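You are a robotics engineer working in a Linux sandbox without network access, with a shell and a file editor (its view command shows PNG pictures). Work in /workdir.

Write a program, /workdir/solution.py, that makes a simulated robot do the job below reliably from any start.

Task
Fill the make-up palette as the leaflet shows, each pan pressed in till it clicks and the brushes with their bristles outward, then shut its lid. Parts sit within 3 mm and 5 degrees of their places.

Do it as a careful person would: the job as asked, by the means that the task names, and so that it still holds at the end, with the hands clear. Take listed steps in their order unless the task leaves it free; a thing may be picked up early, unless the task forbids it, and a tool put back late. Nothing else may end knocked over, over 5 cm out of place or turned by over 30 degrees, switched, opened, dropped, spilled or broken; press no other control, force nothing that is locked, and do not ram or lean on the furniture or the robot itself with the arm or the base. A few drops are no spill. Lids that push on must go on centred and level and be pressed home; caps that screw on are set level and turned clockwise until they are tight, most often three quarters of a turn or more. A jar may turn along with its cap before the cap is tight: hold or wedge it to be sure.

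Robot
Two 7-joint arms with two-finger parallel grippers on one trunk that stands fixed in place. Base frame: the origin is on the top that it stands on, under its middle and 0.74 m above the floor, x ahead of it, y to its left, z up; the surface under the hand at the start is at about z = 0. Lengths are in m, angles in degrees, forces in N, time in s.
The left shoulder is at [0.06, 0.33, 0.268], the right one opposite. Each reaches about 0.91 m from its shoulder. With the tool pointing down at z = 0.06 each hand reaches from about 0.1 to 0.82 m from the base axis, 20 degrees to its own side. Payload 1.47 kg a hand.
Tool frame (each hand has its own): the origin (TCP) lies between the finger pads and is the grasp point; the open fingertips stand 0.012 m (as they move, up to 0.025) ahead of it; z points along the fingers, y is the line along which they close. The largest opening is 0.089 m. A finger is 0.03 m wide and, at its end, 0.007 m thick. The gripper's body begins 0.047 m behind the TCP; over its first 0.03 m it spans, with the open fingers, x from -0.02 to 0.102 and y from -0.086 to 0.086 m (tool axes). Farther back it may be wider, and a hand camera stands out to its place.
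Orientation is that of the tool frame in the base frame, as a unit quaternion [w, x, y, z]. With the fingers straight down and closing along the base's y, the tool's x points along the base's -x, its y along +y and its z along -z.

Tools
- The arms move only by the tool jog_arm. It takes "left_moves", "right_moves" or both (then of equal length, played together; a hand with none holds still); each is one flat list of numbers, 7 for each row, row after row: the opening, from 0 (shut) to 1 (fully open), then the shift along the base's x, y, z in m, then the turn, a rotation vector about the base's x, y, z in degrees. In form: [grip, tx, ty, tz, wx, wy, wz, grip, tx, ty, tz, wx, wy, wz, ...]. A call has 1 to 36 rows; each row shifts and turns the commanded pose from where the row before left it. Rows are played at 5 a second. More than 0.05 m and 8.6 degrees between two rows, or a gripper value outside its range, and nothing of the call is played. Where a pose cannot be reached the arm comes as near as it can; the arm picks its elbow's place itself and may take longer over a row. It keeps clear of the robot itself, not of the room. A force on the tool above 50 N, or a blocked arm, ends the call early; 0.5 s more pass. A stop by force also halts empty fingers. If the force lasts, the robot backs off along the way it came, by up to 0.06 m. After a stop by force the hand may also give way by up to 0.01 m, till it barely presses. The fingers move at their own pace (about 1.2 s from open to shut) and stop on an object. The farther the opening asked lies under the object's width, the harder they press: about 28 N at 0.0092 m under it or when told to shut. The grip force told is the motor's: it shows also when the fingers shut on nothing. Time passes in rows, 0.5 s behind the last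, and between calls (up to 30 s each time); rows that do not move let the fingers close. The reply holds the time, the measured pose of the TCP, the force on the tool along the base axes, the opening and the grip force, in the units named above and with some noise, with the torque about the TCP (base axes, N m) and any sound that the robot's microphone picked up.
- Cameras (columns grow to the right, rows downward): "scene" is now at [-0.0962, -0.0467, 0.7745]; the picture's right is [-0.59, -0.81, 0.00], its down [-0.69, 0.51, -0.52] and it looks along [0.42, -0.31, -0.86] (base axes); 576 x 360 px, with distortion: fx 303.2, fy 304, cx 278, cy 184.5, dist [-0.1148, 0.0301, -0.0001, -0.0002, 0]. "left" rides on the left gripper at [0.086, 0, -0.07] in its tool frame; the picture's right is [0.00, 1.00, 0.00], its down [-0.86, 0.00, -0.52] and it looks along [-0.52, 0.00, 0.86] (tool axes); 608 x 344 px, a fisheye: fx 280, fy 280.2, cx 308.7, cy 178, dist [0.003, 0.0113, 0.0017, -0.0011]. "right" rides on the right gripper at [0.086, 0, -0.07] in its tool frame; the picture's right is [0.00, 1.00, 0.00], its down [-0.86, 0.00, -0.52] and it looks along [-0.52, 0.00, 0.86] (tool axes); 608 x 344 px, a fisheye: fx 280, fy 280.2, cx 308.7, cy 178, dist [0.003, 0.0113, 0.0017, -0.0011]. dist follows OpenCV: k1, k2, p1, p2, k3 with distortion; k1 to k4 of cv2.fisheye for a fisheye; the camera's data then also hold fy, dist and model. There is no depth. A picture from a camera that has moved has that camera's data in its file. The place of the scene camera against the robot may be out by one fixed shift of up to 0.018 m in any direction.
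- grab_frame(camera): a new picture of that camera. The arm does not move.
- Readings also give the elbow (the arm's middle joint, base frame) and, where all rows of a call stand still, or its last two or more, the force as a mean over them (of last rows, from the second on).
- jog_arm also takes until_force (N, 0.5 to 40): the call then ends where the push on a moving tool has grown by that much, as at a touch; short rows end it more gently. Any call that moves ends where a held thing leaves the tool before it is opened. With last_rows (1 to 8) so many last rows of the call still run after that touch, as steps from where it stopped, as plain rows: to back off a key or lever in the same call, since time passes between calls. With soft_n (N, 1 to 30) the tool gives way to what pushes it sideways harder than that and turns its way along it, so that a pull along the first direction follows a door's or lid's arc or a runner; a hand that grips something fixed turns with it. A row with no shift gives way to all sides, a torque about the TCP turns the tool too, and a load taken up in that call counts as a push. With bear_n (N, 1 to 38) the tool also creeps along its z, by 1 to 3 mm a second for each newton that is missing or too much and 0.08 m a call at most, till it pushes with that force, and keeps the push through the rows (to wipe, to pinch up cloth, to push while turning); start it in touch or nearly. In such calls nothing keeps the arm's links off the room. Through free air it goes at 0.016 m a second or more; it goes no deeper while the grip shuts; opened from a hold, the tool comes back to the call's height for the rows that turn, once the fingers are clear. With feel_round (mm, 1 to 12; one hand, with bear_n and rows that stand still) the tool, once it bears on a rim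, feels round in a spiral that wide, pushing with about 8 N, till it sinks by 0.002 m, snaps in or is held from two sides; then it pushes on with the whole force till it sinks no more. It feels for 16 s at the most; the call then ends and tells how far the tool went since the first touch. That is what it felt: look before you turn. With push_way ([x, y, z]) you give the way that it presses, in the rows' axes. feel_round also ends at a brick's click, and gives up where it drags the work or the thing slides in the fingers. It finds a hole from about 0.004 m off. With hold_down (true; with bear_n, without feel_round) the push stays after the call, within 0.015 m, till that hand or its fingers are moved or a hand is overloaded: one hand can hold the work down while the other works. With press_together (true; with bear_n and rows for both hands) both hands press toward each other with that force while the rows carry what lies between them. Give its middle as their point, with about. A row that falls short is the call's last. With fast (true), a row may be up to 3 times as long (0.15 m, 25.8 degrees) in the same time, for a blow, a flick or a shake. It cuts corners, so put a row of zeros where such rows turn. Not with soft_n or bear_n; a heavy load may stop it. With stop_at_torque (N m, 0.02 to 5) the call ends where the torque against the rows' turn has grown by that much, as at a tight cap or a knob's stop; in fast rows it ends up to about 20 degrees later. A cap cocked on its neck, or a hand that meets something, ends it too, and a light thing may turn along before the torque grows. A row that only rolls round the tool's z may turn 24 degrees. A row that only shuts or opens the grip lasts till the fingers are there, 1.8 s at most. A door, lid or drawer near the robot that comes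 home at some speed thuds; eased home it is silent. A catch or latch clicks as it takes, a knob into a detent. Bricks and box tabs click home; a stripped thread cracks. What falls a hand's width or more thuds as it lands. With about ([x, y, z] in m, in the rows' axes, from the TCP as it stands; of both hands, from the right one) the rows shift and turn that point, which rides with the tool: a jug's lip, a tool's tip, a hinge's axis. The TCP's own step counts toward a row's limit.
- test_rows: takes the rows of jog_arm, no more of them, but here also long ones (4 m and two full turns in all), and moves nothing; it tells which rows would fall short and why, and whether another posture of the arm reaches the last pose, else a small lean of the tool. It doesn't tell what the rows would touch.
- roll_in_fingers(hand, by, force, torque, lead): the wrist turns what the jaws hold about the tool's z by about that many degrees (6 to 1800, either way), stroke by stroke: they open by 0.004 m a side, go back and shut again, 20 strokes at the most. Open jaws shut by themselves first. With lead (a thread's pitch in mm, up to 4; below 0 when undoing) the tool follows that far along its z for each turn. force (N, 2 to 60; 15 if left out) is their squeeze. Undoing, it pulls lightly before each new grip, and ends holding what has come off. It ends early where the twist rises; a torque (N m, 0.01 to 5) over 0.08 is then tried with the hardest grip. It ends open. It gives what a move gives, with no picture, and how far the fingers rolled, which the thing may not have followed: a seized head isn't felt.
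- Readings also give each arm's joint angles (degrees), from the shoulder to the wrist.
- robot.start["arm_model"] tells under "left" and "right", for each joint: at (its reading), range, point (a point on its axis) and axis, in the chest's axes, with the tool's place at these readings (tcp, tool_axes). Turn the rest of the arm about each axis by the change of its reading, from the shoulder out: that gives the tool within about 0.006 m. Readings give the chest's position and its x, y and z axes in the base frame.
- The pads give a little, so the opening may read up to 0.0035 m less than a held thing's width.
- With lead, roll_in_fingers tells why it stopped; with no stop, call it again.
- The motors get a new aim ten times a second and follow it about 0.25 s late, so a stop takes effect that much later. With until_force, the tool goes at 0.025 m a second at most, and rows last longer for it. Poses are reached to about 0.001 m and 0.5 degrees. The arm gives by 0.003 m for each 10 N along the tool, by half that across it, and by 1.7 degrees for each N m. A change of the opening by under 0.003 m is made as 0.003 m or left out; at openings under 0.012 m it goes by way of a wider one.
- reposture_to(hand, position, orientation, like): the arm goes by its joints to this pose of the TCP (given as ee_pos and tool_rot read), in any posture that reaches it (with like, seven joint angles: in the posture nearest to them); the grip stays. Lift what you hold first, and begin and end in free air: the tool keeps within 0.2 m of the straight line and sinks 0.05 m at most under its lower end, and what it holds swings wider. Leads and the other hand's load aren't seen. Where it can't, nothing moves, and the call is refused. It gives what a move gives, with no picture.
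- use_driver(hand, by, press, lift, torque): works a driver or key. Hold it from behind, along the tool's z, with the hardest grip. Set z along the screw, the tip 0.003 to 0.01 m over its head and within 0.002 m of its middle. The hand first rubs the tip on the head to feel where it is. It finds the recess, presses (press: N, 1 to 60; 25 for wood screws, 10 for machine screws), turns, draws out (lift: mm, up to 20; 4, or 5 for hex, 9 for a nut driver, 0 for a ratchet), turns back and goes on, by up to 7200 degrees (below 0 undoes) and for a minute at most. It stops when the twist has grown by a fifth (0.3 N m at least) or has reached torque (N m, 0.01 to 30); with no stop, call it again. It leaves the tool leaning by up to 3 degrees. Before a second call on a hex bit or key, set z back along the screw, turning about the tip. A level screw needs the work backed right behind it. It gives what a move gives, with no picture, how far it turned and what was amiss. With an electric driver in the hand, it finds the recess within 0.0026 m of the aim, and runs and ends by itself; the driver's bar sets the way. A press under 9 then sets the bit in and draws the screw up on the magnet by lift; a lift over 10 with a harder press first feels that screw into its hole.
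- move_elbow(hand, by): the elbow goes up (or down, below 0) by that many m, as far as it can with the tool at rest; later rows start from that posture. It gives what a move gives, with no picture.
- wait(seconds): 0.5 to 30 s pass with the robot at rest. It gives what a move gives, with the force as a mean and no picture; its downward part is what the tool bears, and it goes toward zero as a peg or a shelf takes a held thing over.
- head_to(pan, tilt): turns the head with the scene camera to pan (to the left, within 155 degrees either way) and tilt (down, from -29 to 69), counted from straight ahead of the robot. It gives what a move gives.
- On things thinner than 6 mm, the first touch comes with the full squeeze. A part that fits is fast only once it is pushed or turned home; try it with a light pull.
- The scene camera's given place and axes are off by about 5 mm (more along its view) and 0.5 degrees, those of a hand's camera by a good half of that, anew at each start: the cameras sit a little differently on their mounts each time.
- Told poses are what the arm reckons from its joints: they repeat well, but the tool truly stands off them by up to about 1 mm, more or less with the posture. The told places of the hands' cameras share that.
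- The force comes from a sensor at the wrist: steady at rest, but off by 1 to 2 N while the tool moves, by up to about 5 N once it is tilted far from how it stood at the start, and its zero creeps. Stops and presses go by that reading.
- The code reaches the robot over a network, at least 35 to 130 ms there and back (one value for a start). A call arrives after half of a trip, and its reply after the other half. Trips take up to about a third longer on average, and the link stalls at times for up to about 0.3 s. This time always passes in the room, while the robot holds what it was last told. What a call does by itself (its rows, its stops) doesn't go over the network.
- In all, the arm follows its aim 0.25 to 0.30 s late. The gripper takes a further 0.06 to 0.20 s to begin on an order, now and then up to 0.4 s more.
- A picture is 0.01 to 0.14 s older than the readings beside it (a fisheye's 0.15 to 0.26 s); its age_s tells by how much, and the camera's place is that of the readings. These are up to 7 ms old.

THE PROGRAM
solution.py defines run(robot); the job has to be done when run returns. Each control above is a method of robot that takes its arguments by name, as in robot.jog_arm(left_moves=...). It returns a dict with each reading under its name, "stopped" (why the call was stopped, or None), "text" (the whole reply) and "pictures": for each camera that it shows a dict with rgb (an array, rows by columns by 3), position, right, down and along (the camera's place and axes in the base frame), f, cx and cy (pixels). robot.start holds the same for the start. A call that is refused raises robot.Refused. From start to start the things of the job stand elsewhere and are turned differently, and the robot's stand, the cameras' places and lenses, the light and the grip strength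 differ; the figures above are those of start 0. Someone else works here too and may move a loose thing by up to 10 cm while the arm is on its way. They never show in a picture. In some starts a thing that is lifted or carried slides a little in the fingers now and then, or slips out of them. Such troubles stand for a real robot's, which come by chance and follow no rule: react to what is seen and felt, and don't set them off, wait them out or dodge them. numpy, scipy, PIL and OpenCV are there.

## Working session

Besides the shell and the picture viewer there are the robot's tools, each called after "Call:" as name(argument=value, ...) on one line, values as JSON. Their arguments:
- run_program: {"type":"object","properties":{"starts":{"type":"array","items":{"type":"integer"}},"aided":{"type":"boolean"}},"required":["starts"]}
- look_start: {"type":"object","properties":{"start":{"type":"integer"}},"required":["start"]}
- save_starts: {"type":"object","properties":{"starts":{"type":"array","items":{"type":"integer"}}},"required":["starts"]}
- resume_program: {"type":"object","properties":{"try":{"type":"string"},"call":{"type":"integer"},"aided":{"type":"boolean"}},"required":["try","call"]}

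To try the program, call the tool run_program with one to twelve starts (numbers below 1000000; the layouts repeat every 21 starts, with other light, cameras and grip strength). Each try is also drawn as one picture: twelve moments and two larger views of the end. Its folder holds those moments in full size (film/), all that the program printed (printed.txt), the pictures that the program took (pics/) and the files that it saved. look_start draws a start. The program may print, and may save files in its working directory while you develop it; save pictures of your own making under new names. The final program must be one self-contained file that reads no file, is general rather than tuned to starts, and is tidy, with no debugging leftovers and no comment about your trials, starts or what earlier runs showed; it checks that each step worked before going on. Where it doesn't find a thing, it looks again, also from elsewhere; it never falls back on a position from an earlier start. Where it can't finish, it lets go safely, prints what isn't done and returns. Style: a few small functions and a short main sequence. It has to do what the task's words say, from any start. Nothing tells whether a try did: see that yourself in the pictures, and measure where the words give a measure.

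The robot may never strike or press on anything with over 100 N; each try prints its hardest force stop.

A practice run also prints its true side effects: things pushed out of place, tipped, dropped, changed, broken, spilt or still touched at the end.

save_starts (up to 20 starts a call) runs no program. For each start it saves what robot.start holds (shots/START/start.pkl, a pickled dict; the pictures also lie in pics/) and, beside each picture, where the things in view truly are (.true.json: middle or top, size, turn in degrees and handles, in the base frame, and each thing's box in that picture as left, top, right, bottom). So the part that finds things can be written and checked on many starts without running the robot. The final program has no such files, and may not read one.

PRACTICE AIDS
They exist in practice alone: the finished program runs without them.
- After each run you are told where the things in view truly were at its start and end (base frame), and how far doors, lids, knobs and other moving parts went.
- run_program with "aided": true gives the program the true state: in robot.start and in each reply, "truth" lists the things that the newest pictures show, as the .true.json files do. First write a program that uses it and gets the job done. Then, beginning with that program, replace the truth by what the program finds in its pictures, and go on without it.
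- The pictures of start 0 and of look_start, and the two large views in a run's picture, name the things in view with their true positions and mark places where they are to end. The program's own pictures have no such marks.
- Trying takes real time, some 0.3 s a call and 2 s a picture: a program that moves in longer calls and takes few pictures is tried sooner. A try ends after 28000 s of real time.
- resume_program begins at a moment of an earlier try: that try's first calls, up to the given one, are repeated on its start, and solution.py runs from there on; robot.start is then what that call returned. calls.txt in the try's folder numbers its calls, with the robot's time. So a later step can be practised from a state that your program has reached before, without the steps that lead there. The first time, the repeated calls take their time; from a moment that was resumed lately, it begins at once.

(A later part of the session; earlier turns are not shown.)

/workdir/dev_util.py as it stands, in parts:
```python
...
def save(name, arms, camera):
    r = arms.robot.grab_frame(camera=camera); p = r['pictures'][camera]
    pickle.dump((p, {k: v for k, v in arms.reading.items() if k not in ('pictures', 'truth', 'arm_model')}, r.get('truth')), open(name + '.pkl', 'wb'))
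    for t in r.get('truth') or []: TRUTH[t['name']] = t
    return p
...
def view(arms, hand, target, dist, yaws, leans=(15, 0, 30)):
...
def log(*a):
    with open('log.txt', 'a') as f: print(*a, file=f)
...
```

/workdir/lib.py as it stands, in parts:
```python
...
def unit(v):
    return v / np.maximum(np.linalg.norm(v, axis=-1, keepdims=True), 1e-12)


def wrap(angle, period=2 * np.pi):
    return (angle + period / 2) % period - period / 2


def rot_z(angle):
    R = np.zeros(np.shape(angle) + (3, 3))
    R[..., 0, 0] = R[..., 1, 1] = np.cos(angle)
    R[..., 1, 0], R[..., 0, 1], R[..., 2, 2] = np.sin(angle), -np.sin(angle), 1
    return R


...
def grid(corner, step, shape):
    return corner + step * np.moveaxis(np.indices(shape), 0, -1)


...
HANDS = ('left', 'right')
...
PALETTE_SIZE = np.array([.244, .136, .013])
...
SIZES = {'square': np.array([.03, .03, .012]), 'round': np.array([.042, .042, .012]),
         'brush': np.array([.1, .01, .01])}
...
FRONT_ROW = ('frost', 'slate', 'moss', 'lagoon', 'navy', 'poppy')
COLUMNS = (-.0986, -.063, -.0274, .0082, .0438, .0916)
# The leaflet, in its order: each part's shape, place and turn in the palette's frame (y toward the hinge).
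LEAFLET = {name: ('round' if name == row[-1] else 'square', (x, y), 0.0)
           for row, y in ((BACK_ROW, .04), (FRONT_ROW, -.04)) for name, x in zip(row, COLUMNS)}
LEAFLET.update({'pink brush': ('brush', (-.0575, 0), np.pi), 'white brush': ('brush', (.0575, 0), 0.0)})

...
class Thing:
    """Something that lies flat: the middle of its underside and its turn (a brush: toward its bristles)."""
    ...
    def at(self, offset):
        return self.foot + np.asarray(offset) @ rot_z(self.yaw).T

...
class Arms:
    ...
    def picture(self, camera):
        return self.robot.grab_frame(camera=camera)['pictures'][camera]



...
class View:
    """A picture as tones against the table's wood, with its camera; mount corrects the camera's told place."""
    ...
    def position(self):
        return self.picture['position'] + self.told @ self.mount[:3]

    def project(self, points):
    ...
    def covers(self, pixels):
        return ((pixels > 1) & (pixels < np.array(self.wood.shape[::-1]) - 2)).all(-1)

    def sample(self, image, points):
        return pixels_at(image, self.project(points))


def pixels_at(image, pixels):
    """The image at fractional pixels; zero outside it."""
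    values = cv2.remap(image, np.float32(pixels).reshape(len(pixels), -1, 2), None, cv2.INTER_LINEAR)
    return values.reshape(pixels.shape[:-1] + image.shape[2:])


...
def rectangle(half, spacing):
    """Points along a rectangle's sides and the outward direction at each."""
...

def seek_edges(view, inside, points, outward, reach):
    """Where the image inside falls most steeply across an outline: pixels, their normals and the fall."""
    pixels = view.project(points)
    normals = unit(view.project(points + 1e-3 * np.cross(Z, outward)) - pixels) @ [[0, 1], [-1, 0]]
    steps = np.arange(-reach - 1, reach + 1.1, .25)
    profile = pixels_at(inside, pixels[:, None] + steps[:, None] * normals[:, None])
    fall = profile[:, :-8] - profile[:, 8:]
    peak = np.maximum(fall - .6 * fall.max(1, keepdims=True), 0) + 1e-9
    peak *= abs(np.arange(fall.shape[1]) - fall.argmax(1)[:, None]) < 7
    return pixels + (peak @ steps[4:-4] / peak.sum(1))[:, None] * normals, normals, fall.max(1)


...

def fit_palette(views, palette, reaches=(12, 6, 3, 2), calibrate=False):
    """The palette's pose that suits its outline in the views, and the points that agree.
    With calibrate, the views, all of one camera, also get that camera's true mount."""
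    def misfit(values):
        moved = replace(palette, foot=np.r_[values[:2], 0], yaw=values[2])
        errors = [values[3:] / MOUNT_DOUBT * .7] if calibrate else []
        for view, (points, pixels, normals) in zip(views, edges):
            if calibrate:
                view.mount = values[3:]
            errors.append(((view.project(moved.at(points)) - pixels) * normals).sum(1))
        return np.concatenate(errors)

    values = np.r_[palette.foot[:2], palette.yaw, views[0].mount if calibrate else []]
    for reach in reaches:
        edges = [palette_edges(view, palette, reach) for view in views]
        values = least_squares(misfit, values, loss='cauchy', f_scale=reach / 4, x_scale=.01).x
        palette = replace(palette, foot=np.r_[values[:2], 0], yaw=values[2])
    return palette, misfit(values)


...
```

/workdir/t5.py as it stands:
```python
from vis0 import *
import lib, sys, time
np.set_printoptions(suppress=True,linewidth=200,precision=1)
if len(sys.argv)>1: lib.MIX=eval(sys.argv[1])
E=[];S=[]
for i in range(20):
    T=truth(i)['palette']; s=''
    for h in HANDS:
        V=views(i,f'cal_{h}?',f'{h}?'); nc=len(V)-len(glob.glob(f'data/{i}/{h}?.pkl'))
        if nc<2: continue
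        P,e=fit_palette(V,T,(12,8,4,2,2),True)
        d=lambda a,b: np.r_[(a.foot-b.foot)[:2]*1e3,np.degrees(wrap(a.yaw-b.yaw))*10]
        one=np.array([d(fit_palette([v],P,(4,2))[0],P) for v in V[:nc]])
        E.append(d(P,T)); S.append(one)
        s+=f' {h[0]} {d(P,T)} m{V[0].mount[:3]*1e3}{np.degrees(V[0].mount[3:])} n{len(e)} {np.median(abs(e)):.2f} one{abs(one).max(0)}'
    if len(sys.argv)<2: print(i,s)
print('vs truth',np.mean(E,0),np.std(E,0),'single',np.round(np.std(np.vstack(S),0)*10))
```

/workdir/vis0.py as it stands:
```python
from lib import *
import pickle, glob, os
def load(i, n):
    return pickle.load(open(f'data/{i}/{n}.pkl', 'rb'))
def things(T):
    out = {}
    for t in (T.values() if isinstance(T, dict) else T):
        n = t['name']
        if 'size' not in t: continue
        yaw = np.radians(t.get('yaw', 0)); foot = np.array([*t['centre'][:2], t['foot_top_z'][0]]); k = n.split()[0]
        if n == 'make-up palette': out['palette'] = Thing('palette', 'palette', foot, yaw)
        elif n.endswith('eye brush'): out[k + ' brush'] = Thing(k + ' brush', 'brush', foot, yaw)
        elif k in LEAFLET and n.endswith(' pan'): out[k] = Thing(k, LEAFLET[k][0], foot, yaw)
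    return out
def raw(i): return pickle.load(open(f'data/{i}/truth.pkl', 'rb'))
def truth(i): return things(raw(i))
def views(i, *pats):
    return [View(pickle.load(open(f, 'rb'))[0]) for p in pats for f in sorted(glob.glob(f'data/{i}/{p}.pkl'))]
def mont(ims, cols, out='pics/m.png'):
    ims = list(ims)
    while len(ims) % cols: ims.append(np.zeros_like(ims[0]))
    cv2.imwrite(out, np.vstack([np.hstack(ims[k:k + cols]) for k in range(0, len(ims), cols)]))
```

```bash
cd /workdir && cat > t7.py <<'EOF'
from vis0 import *
import matplotlib; matplotlib.use('Agg')
EOF
python3 t7.py 2>&1 | tail -1; cat > t7.py <<'EOF'
from vis0 import *
res=.0002; g=grid(np.array([-.08,-.13,0]),res,(801,1301,1))[:,:,0][...,[1,0,2]]
acc=0;n=0;acc2=0
for i in range(20):
    T=truth(i)['palette']
    for h in HANDS:
        V=views(i,f'cal_{h}?',f'{h}?')
        if len(V)<5: continue
        P,e=fit_palette(V,T,(12,8,4,2),True)
        for v in V[:-3]:
            pts=P.at(g+.013*Z); ok=v.covers(v.project(pts)); L=np.log(v.sample(np.float32(v.picture['rgb']).mean(2),pts)+8)
            ok=ndimage.binary_erosion(ok,iterations=25)
            d=L-cv2.GaussianBlur(L,(0,0),12); acc=acc+np.clip(d,-.15,.15)*ok; n=n+ok
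            gx,gy=np.gradient(cv2.GaussianBlur(L,(0,0),1.5)); acc2=acc2+np.minimum(np.hypot(gx,gy),.04)*ok
A=acc/np.maximum(n,1); B=acc2/np.maximum(n,1); np.save('pics/AB.npy',[A,B])
cv2.imwrite('pics/m.png',np.uint8(np.clip(128+A*1500,0,255))[::-1])
def peaks(p,o,sign):
    p=p*sign; k=[j for j in range(3,len(p)-3) if p[j]==p[j-3:j+4].max() and p[j]>.012]
    return [round(o+j*.2,1) for j in k]
for nm,v0 in (('back',.04),('front',-.04),('mid',0)):
    r=int((v0+.08)/res); w=10 if nm=='mid' else 20; print(nm,'dark',peaks(A[r-w:r+w].mean(0),-130,-1),'bright',peaks(A[r-w:r+w].mean(0),-130,1))
for u0 in (-.063,.008,.0916):
    c=int((u0+.13)/res); print(u0,'dark',peaks(A[:,c-20:c+20].mean(1),-80,-1),'bright',peaks(A[:,c-20:c+20].mean(1),-80,1))
EOF
python3 t7.py
```

```text
ModuleNotFoundError: No module named 'matplotlib'
back dark [-120.6, -112.2, -84.4, -77.2, -50.2, -41.8, -6.2, 22.6, 29.4, 58.0, 65.6, 71.2, 110.8, 120.2] bright [-123.4, -115.0, -108.4, -81.2, -73.2, -67.4, -45.4, -38.0, -33.4, -9.6, -3.2, 1.4, 25.6, 36.6, 61.0, 78.0, 113.8, 123.4]
front dark [-120.0, -112.8, -83.6, -77.4, -49.2, -42.0, -15.8, -13.2, -6.4, 19.2, 22.2, 29.0, 57.8, 66.8, 70.6, 110.8, 120.2] bright [-123.6, -115.6, -108.6, -81.0, -73.6, -45.2, -38.2, -10.0, -3.4, 25.6, 32.6, 61.0, 77.0, 114.2, 123.6]
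mid dark [-120.6, -112.8, -107.8, -6.8, 6.0, 106.6, 113.6, 120.2] bright [-123.6, -117.0, -110.4, -103.2, -95.8, -93.0, -89.8, -88.2, -86.4, -84.0, -81.6, -76.8, -74.8, -70.2, -66.8, -63.2, -61.8, -60.4, -58.2, -55.8, -54.0, -50.8, -49.2, -45.8, -43.2, -41.2, -39.0, -37.4, -32.8, -30.6, -29.0, -23.4, -20.0, -15.6, -3.8, 3.4, 10.0, 13.6, 21.0, 24.2, 26.4, 31.6, 36.8, 40.2, 42.2, 44.8, 47.8, 50.2, 53.8, 54.6, 57.2, 62.0, 64.4, 68.2, 71.6, 73.6, 76.6, 79.6, 82.8, 86.2, 90.6, 93.4, 98.0, 109.8, 116.6, 123.4]
-0.063 dark [-66.8, -54.8, -28.6, -25.8, -20.4, -5.2, 4.4, 17.0, 20.8, 25.2, 53.8, 67.0, 73.0, 75.0] bright [-69.6, -58.0, -51.4, -23.8, -15.6, -7.8, -2.8, 6.8, 23.0, 28.8, 57.0, 70.4]
0.008 dark [-66.8, -55.0, -27.8, -26.0, -19.4, -13.6, -5.2, 1.8, 4.6, 13.6, 18.6, 25.2, 54.2, 66.2] bright [-69.6, -59.4, -51.2, -23.6, -8.2, 8.2, 22.2, 28.8, 57.0, 69.0, 73.4]
0.0916 dark [-66.6, -60.4, -20.4, -5.0, 4.6, 13.2, 20.0, 59.8, 66.6, 71.2] bright [-69.4, -63.4, -56.6, -27.8, -17.8, -7.8, -1.6, 7.2, 17.4, 26.0, 50.6, 53.6, 55.6, 62.8, 68.8, 73.6]
```

View /workdir/pics/m.png

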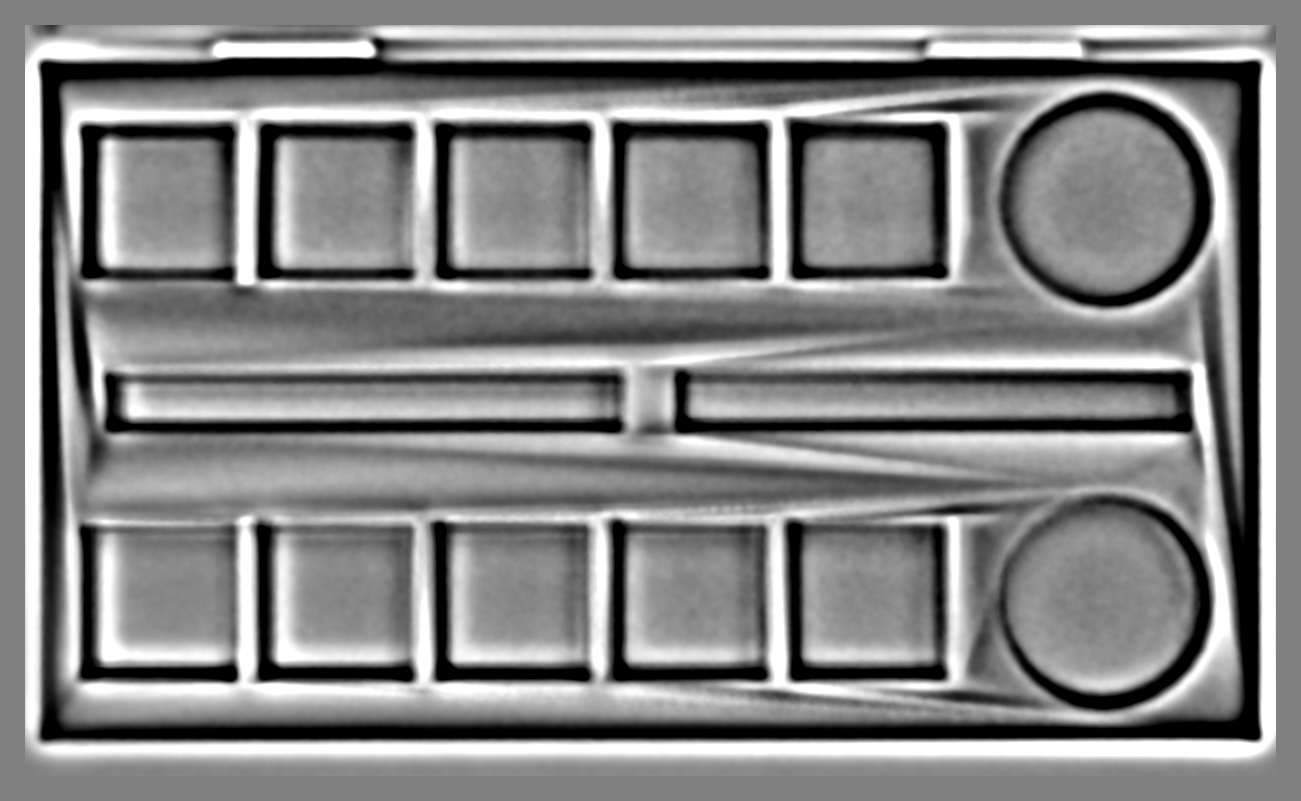

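```bash
cd /workdir && sed -i 's/COLUMNS = (-.0986, -.063, -.0274, .0082, .0438, .0916)/COLUMNS = (-.0987, -.0631, -.0275, .0081, .0436, .0914)/; s/(-.0575, 0)/(-.057, 0)/; s/(.0575, 0)/(.057, 0)/' src/c_world.py && cat src/[a-z]_*.py > lib.py && cat >> vis0.py <<'EOF'
def calibrated(i):
    """All views of a layout with mounts: name -> (view, truth of that picture)."""
    f = f'data/{i}/mounts.pkl'
    if not os.path.exists(f):
        M = {}
        for h in HANDS:
            V = views(i, f'cal_{h}?', f'{h}?'); fit_palette(V, truth(i)['palette'], (12, 8, 4, 2), True); M[h] = V[0].mount
        pickle.dump(M, open(f, 'wb'))
    M = pickle.load(open(f, 'rb')); out = {}
    for f in sorted(glob.glob(f'data/{i}/*.pkl')):
        n = os.path.basename(f)[:-4]
        if n in ('truth', 'H', 'mounts'): continue
        p, r, t = pickle.load(open(f, 'rb'))
        out[n] = View(p, M['left'] if 'left' in n else M['right'] if 'right' in n else np.zeros(6)), things(t)
    return out
EOF
cat > t8.py <<'EOF'
from vis0 import *
np.set_printoptions(suppress=True,linewidth=200,precision=2)
D={n:[] for n in LEAFLET}
ring=np.array([[np.cos(a),np.sin(a),0] for a in np.arange(0,6.28,.2)]); inner=grid(np.array([-.006,-.006,0]),.003,(5,5,1)).reshape(-1,3)
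for i in range(20):
    pal=truth(i)['palette']
    for k,(v,T) in calibrated(i).items():
        if k[:3] in('pre','sce'): continue
        for n,t in T.items():
            if n=='palette': continue
            br=t.shape=='brush'
            pts=t.at(inner*(2,.3,1)+(-.018,0,.01)) if br else t.at(inner+.012*Z)
            if not v.covers(v.project(pts)).all(): continue
            c=v.sample(v.tone,pts[None])[0]; R=pts.mean(0)*(1,1,0)+ring*(.036 if t.shape=='round' else .03)
            w=v.sample(v.wood,R[None])[0]>0
            if w.mean()<.6 or c.std(0).max()>.06: continue
            b=np.median(v.sample(v.tone,R[None])[0][w],0); uv=(t.foot-pal.foot)@rot_z(pal.yaw)
            D[n].append(np.r_[np.median(c,0)-b, np.median(c,0), abs(uv[0])<.14 and 0<uv[1]<.21, v.usual[1]])
pickle.dump(D,open('pics/D.pkl','wb'))
im=np.full((800,1600,3),255,np.uint8); rng=np.random.default_rng(3)
for n,d in D.items():
    d=np.array(d); col=tuple(int(c) for c in rng.integers(0,220,3)); o=d[d[:,6]==0]
    print(n[:9].ljust(9),len(d),np.median(o[:,:3],0),o[:,:3].std(0),'global',np.median(o[:,3:6],0),o[:,3:6].std(0))
    for r in d:
        cv2.circle(im,(int(450+r[1]*330),int(420-r[2]*330)),2 if r[6]==0 else 4,col,-1 if r[6]==0 else 1)
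        cv2.circle(im,(int(1250+r[1]*330),int(300-r[0]*330)),2 if r[6]==0 else 4,col,-1 if r[6]==0 else 1)
    m=np.median(d,0); cv2.putText(im,n,(int(470+m[1]*330),int(410-m[2]*330)),0,.5,col); cv2.putText(im,n,(int(1270+m[1]*330),int(290-m[0]*330)),0,.5,col)
cv2.imwrite('pics/m.png',im)
EOF
python3 t8.py
```

```text
champagne 156 [ 0.34 -0.16 -0.02] [0.04 0.03 0.01] global [ 0.3  -0.15 -0.02] [0.12 0.02 0.01]
gilt      221 [-0.07  0.5  -0.18] [0.05 0.04 0.01] global [ 0.    0.49 -0.18] [0.11 0.03 0.01]
copper    151 [-0.24  0.48  0.27] [0.15 0.1  0.03] global [-0.33  0.49  0.27] [0.23 0.11 0.03]
cocoa     202 [-0.69 -0.01  0.18] [0.08 0.04 0.02] global [-0.63 -0.02  0.19] [0.13 0.03 0.02]
plum      200 [-0.5  -0.64  0.64] [0.07 0.04 0.04] global [-0.46 -0.65  0.65] [0.14 0.03 0.04]
petal     143 [ 0.12 -0.23  0.44] [0.05 0.03 0.04] global [ 0.06 -0.23  0.44] [0.16 0.01 0.03]
frost     154 [ 0.47 -0.34 -0.02] [0.13 0.04 0.01] global [ 0.28 -0.34 -0.02] [0.17 0.02 0.01]
slate     222 [-0.3  -0.36 -0.01] [0.05 0.03 0.01] global [-0.25 -0.37 -0.01] [0.12 0.02 0.01]
moss      129 [-0.33  0.12 -0.58] [0.07 0.04 0.06] global [-0.52  0.13 -0.58] [0.2  0.05 0.06]
lagoon    137 [-0.32 -0.78 -0.91] [0.06 0.03 0.02] global [-0.42 -0.77 -0.91] [0.16 0.02 0.03]
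navy      204 [-0.62 -0.94  0.08] [0.08 0.06 0.01] global [-0.59 -0.94  0.08] [0.15 0.04 0.01]
poppy     175 [-0.54  0.1   0.94] [0.1  0.03 0.08] global [-0.47  0.09  0.94] [0.15 0.03 0.08]
pink brus 137 [ 0.13 -0.21  0.26] [0.06 0.03 0.04] global [ 0.22 -0.22  0.27] [0.14 0.02 0.04]
white bru 138 [ 0.4  -0.27 -0.01] [0.08 0.03 0.01] global [ 0.29 -0.27 -0.01] [0.18 0.02 0.01]
```

View /workdir/pics/m.png

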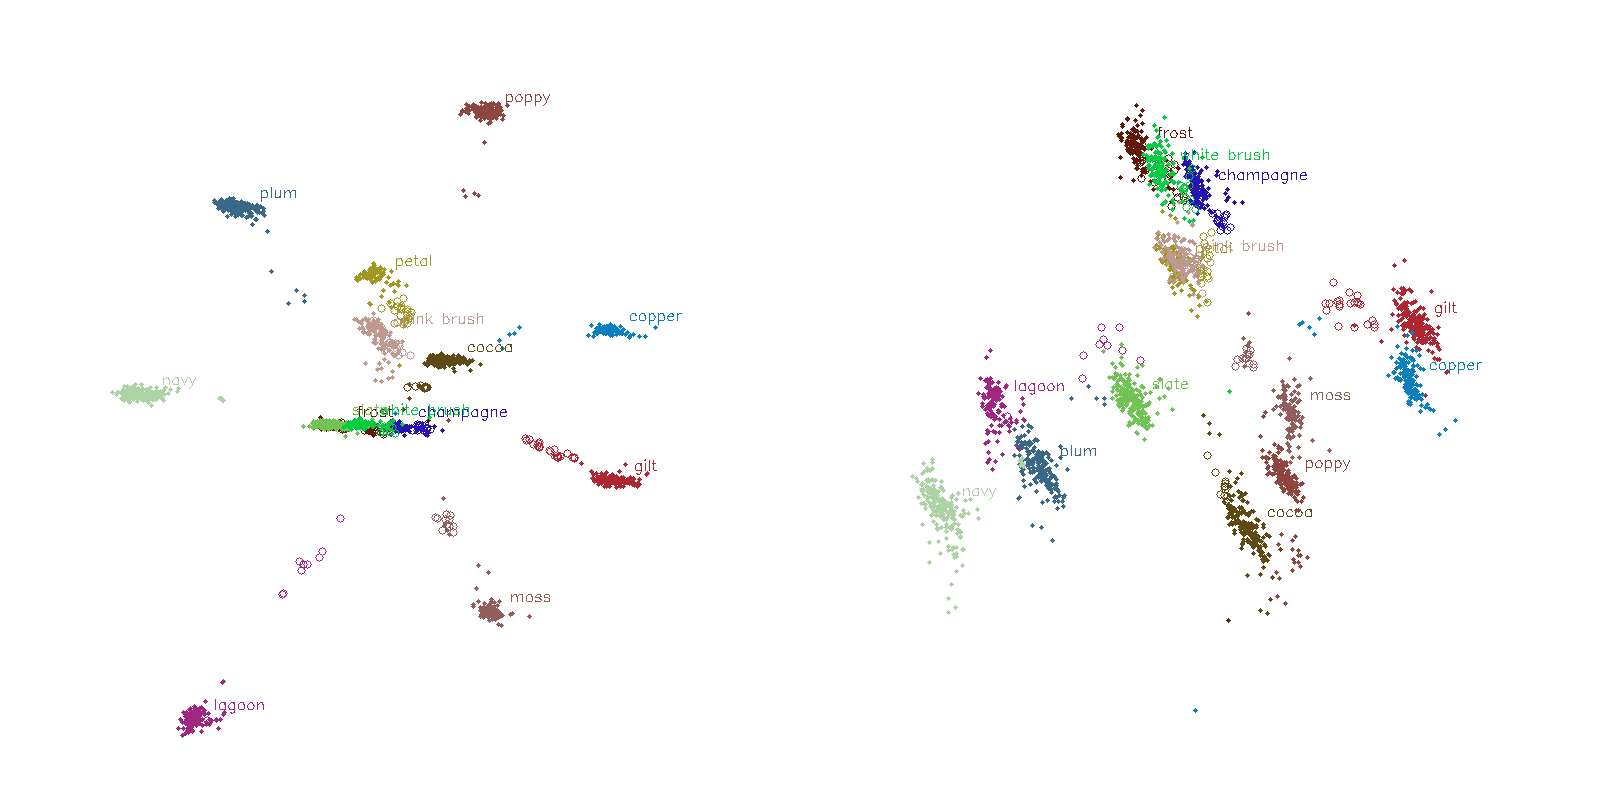

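```bash
cd /workdir && cat > src/f_parts.py <<'EOF'


# ---------------------------------------------------------------- finding the parts

GREY = np.array([0, -.33, -.01])
TONES = {'champagne': (.34, -.15, -.02), 'gilt': (-.07, .49, -.18), 'copper': (-.24, .49, .27),
         'cocoa': (-.69, -.02, .19), 'plum': (-.5, -.65, .65), 'petal': (.12, -.23, .44),
         'frost': (.47, -.34, -.02), 'slate': (-.3, -.37, -.01), 'moss': (-.33, .13, -.58),
         'lagoon': (-.32, -.77, -.91), 'navy': (-.62, -.94, .08), 'poppy': (-.54, .09, .94),
         'pink brush': (.13, -.22, .27), 'white brush': (.4, -.27, -.01)}
# The face of one colour on top of each shape: its size, its middle along the part, and how much of its box it fills.
FACES = {'square': ((.0285, .0285), 0, 1), 'round': ((.0405, .0405), 0, .785), 'brush': ((.064, .0095), -.018, 1)}


def colour_misfit(name, tone):
    """How ill a tone suits a part, allowing for the clear lid, which greys what lies behind it."""
    colour, clear = np.array(TONES[name]) - GREY, np.linspace(.35, 1.1, 16)[:, None]
    doubt = np.array([.1, .04, .025]) + .1 * abs(colour)
    return ((((tone - GREY - clear * colour) / doubt) ** 2).sum(1) + (3 * (1 - clear[:, 0])) ** 2).min()


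def patches(view, corner, step, shape):
    """Patches of even colour at the height of the parts' tops: shape, misfit, middle and direction of each."""
    tone = view.sample(view.tone, grid(corner, step, (*shape, 1))[:, :, 0])
    finder = cv2.MSER_create(5, int(3e-4 / step ** 2), int(1.7e-3 / step ** 2), .6, 0)
    for channel, gain in enumerate((100, 130, 130)):
        for region in finder.detectRegions(np.uint8(np.clip(128 + gain * tone[..., channel], 0, 255)))[0]:
            middle, sides, angle = cv2.minAreaRect(np.ascontiguousarray(region[:, ::-1]))
            size = (np.sort(sides)[::-1] + .5) * step
            for kind, (face, _, fill) in FACES.items():
                misfit = (((size - face) / (.002 + .04 * np.array(face))) ** 2).sum()
                misfit += ((len(region) * step ** 2 / size.prod() - fill) / .1) ** 2
                if misfit < 12:
                    yaw = np.radians(angle + 90 * (sides[1] > sides[0]))
                    yield kind, misfit, corner + step * np.r_[region.mean(0)[::-1], 0], yaw


def spot_parts(view, wall):
    """What a view may show: (worth, part) for each patch and each part that it resembles."""
    spots, taken = [], []
    around = rot_z(np.linspace(0, 2 * np.pi, 36)) @ X
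    for shape, misfit, middle, yaw in sorted(patches(view, np.array([-.1, wall, .011]), .00125, (580, 920)),
                                             key=lambda patch: patch[1]):
        if any(np.linalg.norm(middle - other) < .015 for other in taken):
            continue
        face, offset, _ = FACES[shape]
        ring = middle + (around * np.r_[np.array(face) * .7 + .012, 0]) @ rot_z(yaw).T
        inner = middle + (around * np.r_[np.array(face) * .25, 0]) @ rot_z(yaw).T
        wood = view.sample(view.wood, ring) > 0
        if wood.mean() < .3 or not view.covers(view.project(ring)).mean() > .8:
            continue
        taken.append(middle)
        tone = np.median(view.sample(view.tone, inner), 0) - np.median(view.sample(view.tone, ring)[wood, 0]) * X
        if shape == 'brush':
            ends = view.sample(view.tone, middle + np.linspace(.036, .06, 9)[:, None, None] * [[1], [-1]] * rot_z(yaw)[:, 0])
            yaw += np.pi * abs(ends - np.median(view.sample(view.tone, ring)[wood], 0)).sum((0, 2)).argmax()
        foot = middle * (1, 1, 0) - offset * rot_z(yaw)[:, 0]
        nearness = min(view.position[2] / np.linalg.norm(view.position - foot) ** 2, 4)
        for name in LEAFLET:
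            total = misfit / 2 + colour_misfit(name, tone) if LEAFLET[name][0] == shape else np.inf
            if total < 20:
                spots.append((nearness * np.exp(-total / 6), Thing(name, shape, foot, yaw)))
    return spots
EOF
python3 - <<'EOF'
s=open('/workdir/src/e_view.py').read()
s=s.replace("np.float32(pixels).reshape(len(pixels), -1, 2)","np.float32(pixels).reshape(len(pixels), -1, 2)")
open('/workdir/src/e_view.py','w').write(s)
EOF
cat src/[a-z]_*.py > lib.py; cat > t9.py <<'EOF'
from vis0 import *
import sys,time
np.set_printoptions(suppress=True,linewidth=200,precision=2)
out=[]
for i in map(int,sys.argv[1:]):
    wall=pickle.load(open(f'data/{i}/H.pkl','rb'))[0]; TT=truth(i)
    for k,(v,T) in calibrated(i).items():
        if k[:3]=='pre': continue
        out.append((i,k,spot_parts(v,wall),{**TT,**T},[n for n in T if n!='palette' and v.covers(v.project(T[n].foot))]))
pickle.dump(out,open(f'pics/sp{int(sys.argv[1])>0}.pkl','wb'))
EOF
cat > t10.py <<'EOF'
from vis0 import *
np.set_printoptions(suppress=True,linewidth=200,precision=2)
D=pickle.load(open('pics/spFalse.pkl','rb'))+pickle.load(open('pics/spTrue.pkl','rb'))
st={}; FP=[]; err={}; per={}
for i,k,S,T,vis in D:
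    g='scene' if k[:3]=='sce' else 'part' if k[:3]=='par' else 'cal' if k[:3]=='cal' else 'survey'; hit={}
    for w,p in S:
        t=T[p.name]; d=np.linalg.norm((p.foot-t.foot)[:2]); dy=np.degrees(wrap(p.yaw-t.yaw,{'square':np.pi/2,'round':1e-9,'brush':2*np.pi}[p.shape]))
        if d<(.04 if g=='scene' else .015) and abs(dy)<46:
            hit[p.name]=w; err.setdefault((g,p.shape),[]).append((d*1e3,abs(dy)))
            if g in('survey','cal'): per.setdefault((i,p.name),[]).append(w)
        else: FP.append((round(w,2),i,k,p.name,np.round(p.foot[:2],2),[n for n,t in T.items() if np.linalg.norm((p.foot-t.foot)[:2])<.04]))
    for n in vis: st.setdefault(n,{}).setdefault(g,[]).append(hit.get(n,0))
for n in LEAFLET: print(n[:9].ljust(9),' '.join('%s %.2f w%.1f'%(g,np.mean(np.array(x)>0),np.median(x)) for g,x in sorted(st[n].items())))
for k,e in sorted(err.items()): print(k,np.median(e,0),np.percentile(e,98,axis=0))
print('weak',[(i,n,np.round(per.get((i,n),[]),1).tolist()) for i in range(20) for n in LEAFLET if sum(per.get((i,n),[]))<2])
print(len(FP)); [print(f) for f in sorted(FP,key=lambda f:-f[0])[:14]]
EOF
export OMP_NUM_THREADS=1; time (python3 t9.py 0 1 2 3 4 5 6 7 8 9 & python3 t9.py 10 11 12 13 14 15 16 17 18 19; wait); python3 t10.py
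```

```text
champagne cal 0.74 w1.5 part 0.65 w0.8 scene 0.79 w0.6 survey 0.73 w1.5
gilt      cal 0.71 w1.2 part 0.73 w1.9 scene 0.80 w0.7 survey 0.82 w1.3
copper    cal 0.76 w1.2 part 0.69 w2.2 scene 0.56 w0.5 survey 0.76 w1.4
cocoa     cal 0.59 w1.0 part 0.67 w2.0 scene 0.86 w0.8 survey 0.63 w1.2
plum      cal 0.81 w1.5 part 0.75 w1.6 scene 0.79 w1.0 survey 0.81 w1.3
petal     cal 0.78 w1.2 part 0.67 w1.0 scene 0.76 w0.7 survey 0.82 w1.6
frost     cal 0.78 w1.2 part 0.71 w2.1 scene 0.59 w0.6 survey 0.90 w1.6
slate     cal 0.73 w1.5 part 0.82 w2.0 scene 0.92 w0.9 survey 0.85 w1.5
moss      cal 0.81 w1.2 part 0.66 w0.6 scene 0.50 w0.1 survey 0.70 w1.4
lagoon    cal 0.79 w1.2 part 0.71 w1.5 scene 0.42 w0.0 survey 0.77 w1.5
navy      cal 0.76 w1.3 part 0.69 w1.6 scene 0.70 w0.9 survey 0.81 w1.3
poppy     cal 0.72 w1.2 part 0.75 w2.2 scene 0.98 w1.1 survey 0.78 w1.3
pink brus cal 0.47 w0.0 part 0.47 w0.0 scene 0.60 w0.4 survey 0.71 w0.9
white bru cal 0.62 w0.9 part 0.51 w0.7 scene 0.52 w0.3 survey 0.76 w1.2
('cal', 'brush') [2.96 0.56] [7.97 2.34]
('cal', 'round') [1.96 0.  ] [6.34 0.  ]
('cal', 'square') [1.95 0.87] [5.61 6.  ]
('part', 'brush') [2.69 0.41] [8.13 2.36]
('part', 'round') [1.72 0.  ] [6.1 0. ]
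('part', 'square') [1.83 0.74] [9.13 5.  ]
('scene', 'brush') [9.78 0.5 ] [29.25  2.09]
('scene', 'round') [9.84 0.  ] [33.9  0. ]
('scene', 'square') [10.03  1.69] [29.2  13.08]
('survey', 'brush') [2.85 0.43] [7.08 2.54]
('survey', 'round') [1.61 0.  ] [4.82 0.  ]
('survey', 'square') [1.66 1.  ] [5.16 6.  ]
weak [(1, 'copper', [0.4, 0.6, 0.6]), (3, 'pink brush', [0.8]), (5, 'pink brush', [0.5, 0.7]), (15, 'lagoon', [1.6])]
4285
(np.float64(2.81), 15, 'part_right_lagoon', 'white brush', array([ 0.34, -0.27]), ['white brush'])
(np.float64(2.74), 2, 'cal_left3', 'slate', array([0.21, 0.02]), [])
(np.float64(2.74), 3, 'cal_left3', 'slate', array([ 0.22, -0.05]), [])
(np.float64(2.7), 18, 'cal_left3', 'slate', array([ 0.21, -0.09]), [])
(np.float64(2.56), 3, 'cal_right3', 'slate', array([ 0.22, -0.05]), [])
(np.float64(2.53), 6, 'cal_left3', 'slate', array([ 0.25, -0.2 ]), [])
(np.float64(2.52), 18, 'cal_right3', 'slate', array([ 0.21, -0.09]), [])
(np.float64(2.49), 1, 'cal_left3', 'slate', array([0.27, 0.04]), [])
(np.float64(2.42), 8, 'cal_left3', 'slate', array([ 0.16, -0.05]), [])
(np.float64(2.39), 19, 'cal_left3', 'slate', array([ 0.27, -0.07]), [])
(np.float64(2.37), 10, 'cal_left3', 'slate', array([ 0.19, -0.06]), [])
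(np.float64(2.37), 12, 'cal_right3', 'slate', array([ 0.22, -0.07]), [])
(np.float64(2.35), 12, 'cal_left3', 'slate', array([ 0.22, -0.08]), [])
(np.float64(2.34), 14, 'cal_right3', 'slate', array([ 0.25, -0.02]), [])
real	0m22.910s
user	0m43.445s
sys	0m1.727s
```

```bash
cd /workdir && python3 - <<'EOF'
s=open('/workdir/src/f_find.py').read()
a=s.index("def seek_edges"); b=s.index("def fit_palette")
s=s[:a]+'''def seek_edges(view, points, ways, reach):
    """The first clear edge in the picture, going each way across each point: pixels, normals and contrast."""
    pixels = view.project(points)
    normals = unit(view.project(points + 1e-3 * np.cross(Z, ways)) - pixels) @ [[0, 1], [-1, 0]]
    steps = np.arange(-reach - 1, reach + 1.1, .25)
    profile = pixels_at(view.rgb, pixels[:, None] + steps[:, None] * normals[:, None])
    change = np.linalg.norm(profile[:, 8:] - profile[:, :-8], axis=2) / view.level
    peaks = change * (change == ndimage.maximum_filter1d(change, 7))
    first = (peaks >= FIRST * peaks.max(1, keepdims=True)).argmax(1)
    contrast = change[np.arange(len(first)), first]
    weight = np.maximum(change - .75 * contrast[:, None], 1e-9) * (abs(np.arange(change.shape[1]) - first[:, None]) < 5)
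    pixels = pixels + (weight @ steps[4:-4] / weight.sum(1))[:, None] * normals
    return pixels, normals, contrast * view.covers(pixels + 3 * normals) * view.covers(pixels - 3 * normals)
FIRST = .5

def palette_edges(view, palette, reach):
    """Points of the palette's outline, in its frame, and where the view shows them against the wood."""
    points, outward = rectangle(PALETTE_SIZE / 2, .004)
    side_seen = (((view.position - palette.foot) @ rot_z(palette.yaw) - points) * outward).sum(1) > 0
    points[~side_seen, 2] = PALETTE_SIZE[2]
    pixels, normals, contrast = seek_edges(view, palette.at(points), -outward @ rot_z(palette.yaw).T, reach)
    outside, inside = pixels_at(view.wood, np.stack([pixels - 4 * normals, pixels + 4 * normals]))
    good = (contrast > .08) & (outside > inside)
    return points[good], pixels[good], normals[good]


'''+s[b:]
open('/workdir/src/f_find.py','w').write(s)
s=open('/workdir/src/f_parts.py').read()
s=s.replace('''def spot_parts(''','''def face_outline(shape):
    """Points round a part's top face, in its frame, and the outward direction at each."""
    face, offset, _ = FACES[shape]
    if shape == 'round':
        outward = rot_z(np.linspace(0, 2 * np.pi, 48, endpoint=False)) @ X
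        points = outward * face[0] / 2
    else:
        points, outward = rectangle(np.array(face) / 2, .002)
    return points + (offset, 0, SIZES[shape][2]), outward


def fit_face(view, part):
    """The part moved so that its top face suits the view, and the share of that outline that shows."""
    points, outward = face_outline(part.shape)
    scale = view.picture['f'] / np.linalg.norm(view.position - part.foot)

    def moved(values):
        return replace(part, foot=part.foot + (*values[:2], 0), yaw=part.yaw + values[2])

    def misfit(values):
        errors = ((view.project(moved(values).at(points)) - pixels) * normals).sum(1) + values[3] * 100
        return np.r_[errors * (contrast > .04), values[2], values[3] * 300]

    values = np.zeros(4)
    for reach in (.003 * scale + 1, .0015 * scale + 1):
        guess = moved(values)
        pixels, normals, contrast = seek_edges(view, guess.at(points), outward @ rot_z(guess.yaw).T, reach)
        values = least_squares(misfit, values, loss='cauchy', f_scale=.5, x_scale=.01).x
    return moved(values), ((abs(misfit(values)[:-2]) < .6 + .0003 * scale) & (contrast > .04)).mean()


def spot_parts(''')
a=s.index("        taken.append(middle)")
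s=s[:a]+'''        tone = np.median(view.sample(view.tone, inner), 0) - np.median(view.sample(view.tone, ring)[wood, 0]) * X
        if shape == 'brush':
            ends = view.sample(view.tone, middle + np.linspace(.036, .06, 9)[:, None, None] * [[1], [-1]] * rot_z(yaw)[:, 0])
            yaw += np.pi * ends[..., 1].max(0).argmax()
        misfits = {name: colour_misfit(name, tone) for name in LEAFLET if LEAFLET[name][0] == shape}
        if min(misfits.values()) > 20:
            continue
        part, share = fit_face(view, Thing('', shape, middle * (1, 1, 0) - offset * rot_z(yaw)[:, 0], yaw))
        if share > .55:
            taken.append(middle)
            nearness = min(view.position[2] / np.linalg.norm(view.position - part.foot) ** 2, 4)
            spots += [(nearness * share ** 2 * np.exp(-misfit / 6), replace(part, name=name))
                      for name, misfit in misfits.items() if misfit < 20]
    return spots
'''
s=s.replace("wood.mean() < .3","wood.mean() < .45")
open('/workdir/src/f_parts.py','w').write(s)
s=open('/workdir/t10.py').read()
s=s.replace("            hit[p.name]=w; err.setdefault((g,p.shape),[]).append((d*1e3,abs(dy)))","            hit[p.name]=w; err.setdefault((g,p.shape),[]).append((d*1e3,abs(dy),abs((p.foot-t.foot)@rot_z(t.yaw)[:,1])*1e3,1e3*((p.foot-t.foot)@rot_z(t.yaw)[:,0])))")
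open('/workdir/t10.py','w').write(s)
EOF
cat src/[a-z]_*.py > lib.py; rm data/*/mounts.pkl; python3 t5.py "0" ; export OMP_NUM_THREADS=1; time (python3 t9.py 0 1 2 3 4 5 6 7 8 9 & python3 t9.py 10 11 12 13 14 15 16 17 18 19; wait); python3 t10.py
```

```text
vs truth [ 0.2 -0.2  1. ] [0.9 0.8 5.7] single [ 2.  3. 13.]
champagne cal 0.73 w1.3 part 0.69 w0.9 scene 0.79 w0.7 survey 0.73 w1.6
gilt      cal 0.74 w1.0 part 0.73 w1.6 scene 0.93 w0.9 survey 0.91 w1.3
copper    cal 0.78 w1.1 part 0.74 w1.8 scene 0.75 w0.6 survey 0.86 w1.5
cocoa     cal 0.64 w0.9 part 0.65 w1.6 scene 0.86 w0.8 survey 0.68 w0.9
plum      cal 0.83 w1.0 part 0.74 w1.5 scene 0.97 w0.8 survey 0.90 w1.2
petal     cal 0.76 w1.1 part 0.64 w0.7 scene 0.76 w0.7 survey 0.82 w1.6
frost     cal 0.78 w1.1 part 0.70 w1.7 scene 0.59 w0.7 survey 0.90 w1.7
slate     cal 0.74 w1.1 part 0.80 w1.5 scene 0.92 w0.8 survey 0.82 w1.1
moss      cal 0.77 w1.0 part 0.69 w0.5 scene 0.61 w0.4 survey 0.80 w1.1
lagoon    cal 0.82 w1.2 part 0.77 w1.5 scene 0.72 w0.5 survey 0.80 w1.6
navy      cal 0.88 w1.3 part 0.68 w1.5 scene 0.98 w0.9 survey 0.92 w1.2
poppy     cal 0.74 w1.2 part 0.77 w1.9 scene 0.98 w0.9 survey 0.78 w1.2
pink brus cal 0.43 w0.0 part 0.42 w0.0 scene 0.60 w0.8 survey 0.68 w1.3
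white bru cal 0.58 w1.1 part 0.57 w1.0 scene 0.50 w0.2 survey 0.71 w1.5
('cal', 'brush') [4.17 0.31 2.27 1.45] [11.19  3.04  9.17  8.31]
('cal', 'round') [ 1.76  0.    1.03 -0.02] [7.51 0.   5.16 4.86]
('cal', 'square') [1.76 0.69 1.   0.05] [8.47 4.08 5.82 3.49]
('part', 'brush') [3.62 0.26 1.15 2.65] [9.9  1.27 6.21 7.92]
('part', 'round') [1.84 0.   1.16 0.22] [5.86 0.   3.34 4.91]
('part', 'square') [1.73 0.56 0.96 0.06] [9.05 4.39 6.67 3.69]
('scene', 'brush') [10.03  0.42  4.89  0.53] [26.33  2.47 25.06 13.35]
('scene', 'round') [ 9.62  0.    6.47 -1.22] [32.63  0.   21.16 30.11]
('scene', 'square') [10.2   1.03  6.26  0.68] [26.57  6.7  18.98 16.89]
('survey', 'brush') [3.42 0.32 1.78 1.74] [10.01  1.04  7.25  7.52]
('survey', 'round') [1.79 0.   1.09 0.24] [6.5  0.   5.93 3.43]
('survey', 'square') [1.69 0.72 1.04 0.14] [7.74 3.48 5.31 3.49]
weak [(3, 'pink brush', [0.9]), (5, 'navy', [0.7, 0.2, 0.4, 0.7]), (15, 'lagoon', [1.5])]
4021
(np.float64(3.47), 8, 'part_left_pink', 'pink brush', array([ 0.32, -0.01]), ['pink brush'])
(np.float64(3.42), 12, 'part_left_navy', 'pink brush', array([0.28, 0.08]), ['pink brush'])
(np.float64(2.72), 3, 'cal_left3', 'slate', array([ 0.22, -0.06]), [])
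(np.float64(2.41), 17, 'part_left_gilt', 'pink brush', array([ 0.3 , -0.13]), ['pink brush'])
(np.float64(2.33), 6, 'cal_left3', 'white brush', array([ 0.41, -0.35]), ['white brush'])
(np.float64(2.33), 6, 'cal_right3', 'white brush', array([ 0.41, -0.35]), ['white brush'])
(np.float64(2.23), 8, 'cal_right0', 'pink brush', array([ 0.32, -0.02]), ['pink brush'])
(np.float64(2.06), 4, 'left1', 'pink brush', array([ 0.43, -0.24]), ['pink brush'])
(np.float64(2.06), 14, 'cal_right0', 'pink brush', array([0.38, 0.03]), ['pink brush'])
(np.float64(2.03), 8, 'left1', 'pink brush', array([ 0.32, -0.01]), ['pink brush'])
(np.float64(2.0), 14, 'left1', 'pink brush', array([0.39, 0.04]), ['pink brush'])
(np.float64(1.8), 14, 'part_right_lagoon', 'white brush', array([ 0.3 , -0.25]), [])
(np.float64(1.76), 3, 'cal_right3', 'slate', array([ 0.22, -0.06]), [])
(np.float64(1.72), 13, 'cal_right2', 'pink brush', array([0.36, 0.02]), ['pink brush'])
real	0m39.583s
user	1m17.432s
sys	0m0.458s
```

```bash
cd /workdir && cat > t11.py <<'EOF'
from vis0 import *
np.set_printoptions(suppress=True,linewidth=200,precision=2)
D=pickle.load(open('pics/spFalse.pkl','rb'))+pickle.load(open('pics/spTrue.pkl','rb'))
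for i in range(0,20,2):
  C=calibrated(i)
  for h in HANDS:
    obs=[]
    for j,k,S,T,vis in D:
        if j!=i or h not in k: continue
        v=C[k][0]
        for w,p in S:
            t=T[p.name]
            if w>.8 and p.shape!='brush' and np.linalg.norm((p.foot-t.foot)[:2])<.015: obs.append((v,v.project(p.foot+.012*Z),t.foot+.012*Z,np.linalg.norm((p.foot-t.foot)[:2])))
    if len(obs)<20: continue
    m0=obs[0][0].mount.copy(); f0,fy0=obs[0][0].picture['f'],obs[0][0].picture['fy']
    def f(x):
        e=[]
        for v,px,P,_ in obs:
            v.mount=x[:6]; v.picture['f']=f0*(1+(x[6] if len(x)>6 else 0)); v.picture['fy']=fy0*(1+(x[6] if len(x)>6 else 0)); e.append(v.project(P)-px)
        return np.ravel(e)
    e0=np.median(abs(f(m0))); r=least_squares(f,m0,loss='cauchy',x_scale=.01); r2=least_squares(f,np.r_[m0,0],loss='cauchy',x_scale=.01)
    g=lambda m: np.r_[m[:3]*1e3,np.degrees(m[3:6])]
    print(i,h[0],len(obs),'mm %.1f px %.2f>%.2f>%.2f'%(np.median([o[3] for o in obs]),e0,np.median(abs(r.fun)),np.median(abs(r2.fun))),g(m0),g(r.x),'df %.3f'%r2.x[6],g(r2.x)[2:3])
EOF
python3 t11.py
```

```text
0 l 42 mm 0.0 px 0.47>0.38>0.43 [-0.43  1.95 -5.9  -0.14 -0.01 -0.22] [ 0.81  1.66 -6.03 -0.2  -0.25 -0.08] df -0.005 [-4.18]
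0 r 51 mm 0.0 px 0.50>0.37>0.36 [ 1.06  2.64 -5.57 -0.04  0.09  0.27] [ 2.26  2.32 -5.2  -0.12 -0.05  0.4 ] df -0.000 [-5.09]
2 l 42 mm 0.0 px 0.53>0.41>0.37 [ 0.82 -2.04 -4.03 -0.16  0.25  0.07] [ 1.82 -0.8  -4.13  0.07  0.08 -0.06] df -0.002 [-3.24]
2 r 36 mm 0.0 px 0.65>0.40>0.41 [-1.2  -1.43 -3.17  0.05 -0.07 -0.37] [-1.7  -2.69 -3.78 -0.12  0.01 -0.16] df -0.000 [-3.68]
4 l 43 mm 0.0 px 0.69>0.42>0.42 [ 1.19  0.66  4.25 -0.32 -0.14 -0.13] [-0.77  1.73  4.99 -0.04  0.15 -0.32] df -0.003 [5.87]
4 r 49 mm 0.0 px 1.00>0.77>0.64 [ 0.27  0.75 -2.32 -0.06  0.08 -0.38] [ 2.1   1.88 -3.19  0.11 -0.25 -0.19] df 0.008 [-6.75]
6 l 54 mm 0.0 px 0.81>0.55>0.56 [-0.33 -1.2   0.31 -0.35 -0.1  -0.08] [ 1.15  0.34  0.61 -0.28 -0.27 -0.08] df -0.005 [2.79]
6 r 60 mm 0.0 px 0.48>0.45>0.45 [-0.03 -1.13 -1.61 -0.19  0.23  0.06] [ 0.07 -1.11 -1.65 -0.24  0.21  0.05] df -0.000 [-1.58]
8 l 41 mm 0.0 px 1.11>0.68>0.63 [-0.2  -1.37  1.87 -0.27  0.34 -0.32] [ 0.57  2.8   1.43  0.48  0.07 -0.08] df -0.007 [4.37]
8 r 48 mm 0.0 px 0.52>0.32>0.33 [ 0.48  1.86 -2.07  0.26 -0.3  -0.11] [-0.25  3.09 -2.2   0.37 -0.2  -0.09] df -0.003 [-0.91]
10 l 54 mm 0.0 px 0.57>0.35>0.32 [-1.4  -1.97  2.69 -0.34  0.06  0.09] [-0.97 -0.12  3.1   0.   -0.09  0.2 ] df -0.002 [3.99]
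10 r 45 mm 0.0 px 0.42>0.28>0.30 [-3.89 -1.72 -1.7  -0.09 -0.19 -0.23] [-3.55 -0.43 -1.7   0.08 -0.28 -0.11] df -0.001 [-1.38]
12 l 54 mm 0.0 px 0.66>0.53>0.50 [-2.35  2.34  0.2   0.04  0.53 -0.65] [-2.23  1.7   0.01 -0.08  0.36 -0.33] df -0.006 [2.38]
12 r 45 mm 0.0 px 0.50>0.50>0.46 [-0.74 -2.87  4.73 -0.18  0.1   0.04] [-1.39 -2.08  4.71 -0.06  0.21  0.05] df 0.004 [3.05]
14 l 58 mm 0.0 px 0.52>0.42>0.40 [ 2.19  2.17  1.21  0.01  0.07 -0.38] [ 2.67  2.82  1.97  0.11 -0.06 -0.41] df -0.002 [2.56]
14 r 49 mm 0.0 px 1.82>0.36>0.36 [ 1.26 -4.27 -2.55 -0.56  0.33 -1.  ] [ 0.52 -3.48 -2.96 -0.43  0.17  0.16] df -0.003 [-2.02]
16 l 47 mm 0.0 px 0.76>0.46>0.46 [ 2.22  0.97 -3.73 -0.13 -0.12 -0.29] [ 1.96  0.5  -3.89 -0.21  0.07 -0.3 ] df -0.005 [-2.25]
16 r 39 mm 0.0 px 0.73>0.48>0.48 [ 0.19  1.67 -2.01  0.07  0.49 -0.35] [ 1.41  0.89 -2.21 -0.08  0.24 -0.13] df -0.000 [-2.19]
18 l 53 mm 0.0 px 0.88>0.58>0.59 [ 0.14  0.75  0.87 -0.32  0.27 -0.34] [ 1.49  0.94  0.62 -0.35 -0.08  0.01] df 0.008 [-2.35]
18 r 43 mm 0.0 px 0.67>0.49>0.50 [ 2.42  0.39 -0.67 -0.33 -0.02 -0.21] [ 3.32  1.84 -0.63 -0.1  -0.09 -0.28] df -0.001 [-0.23]
```

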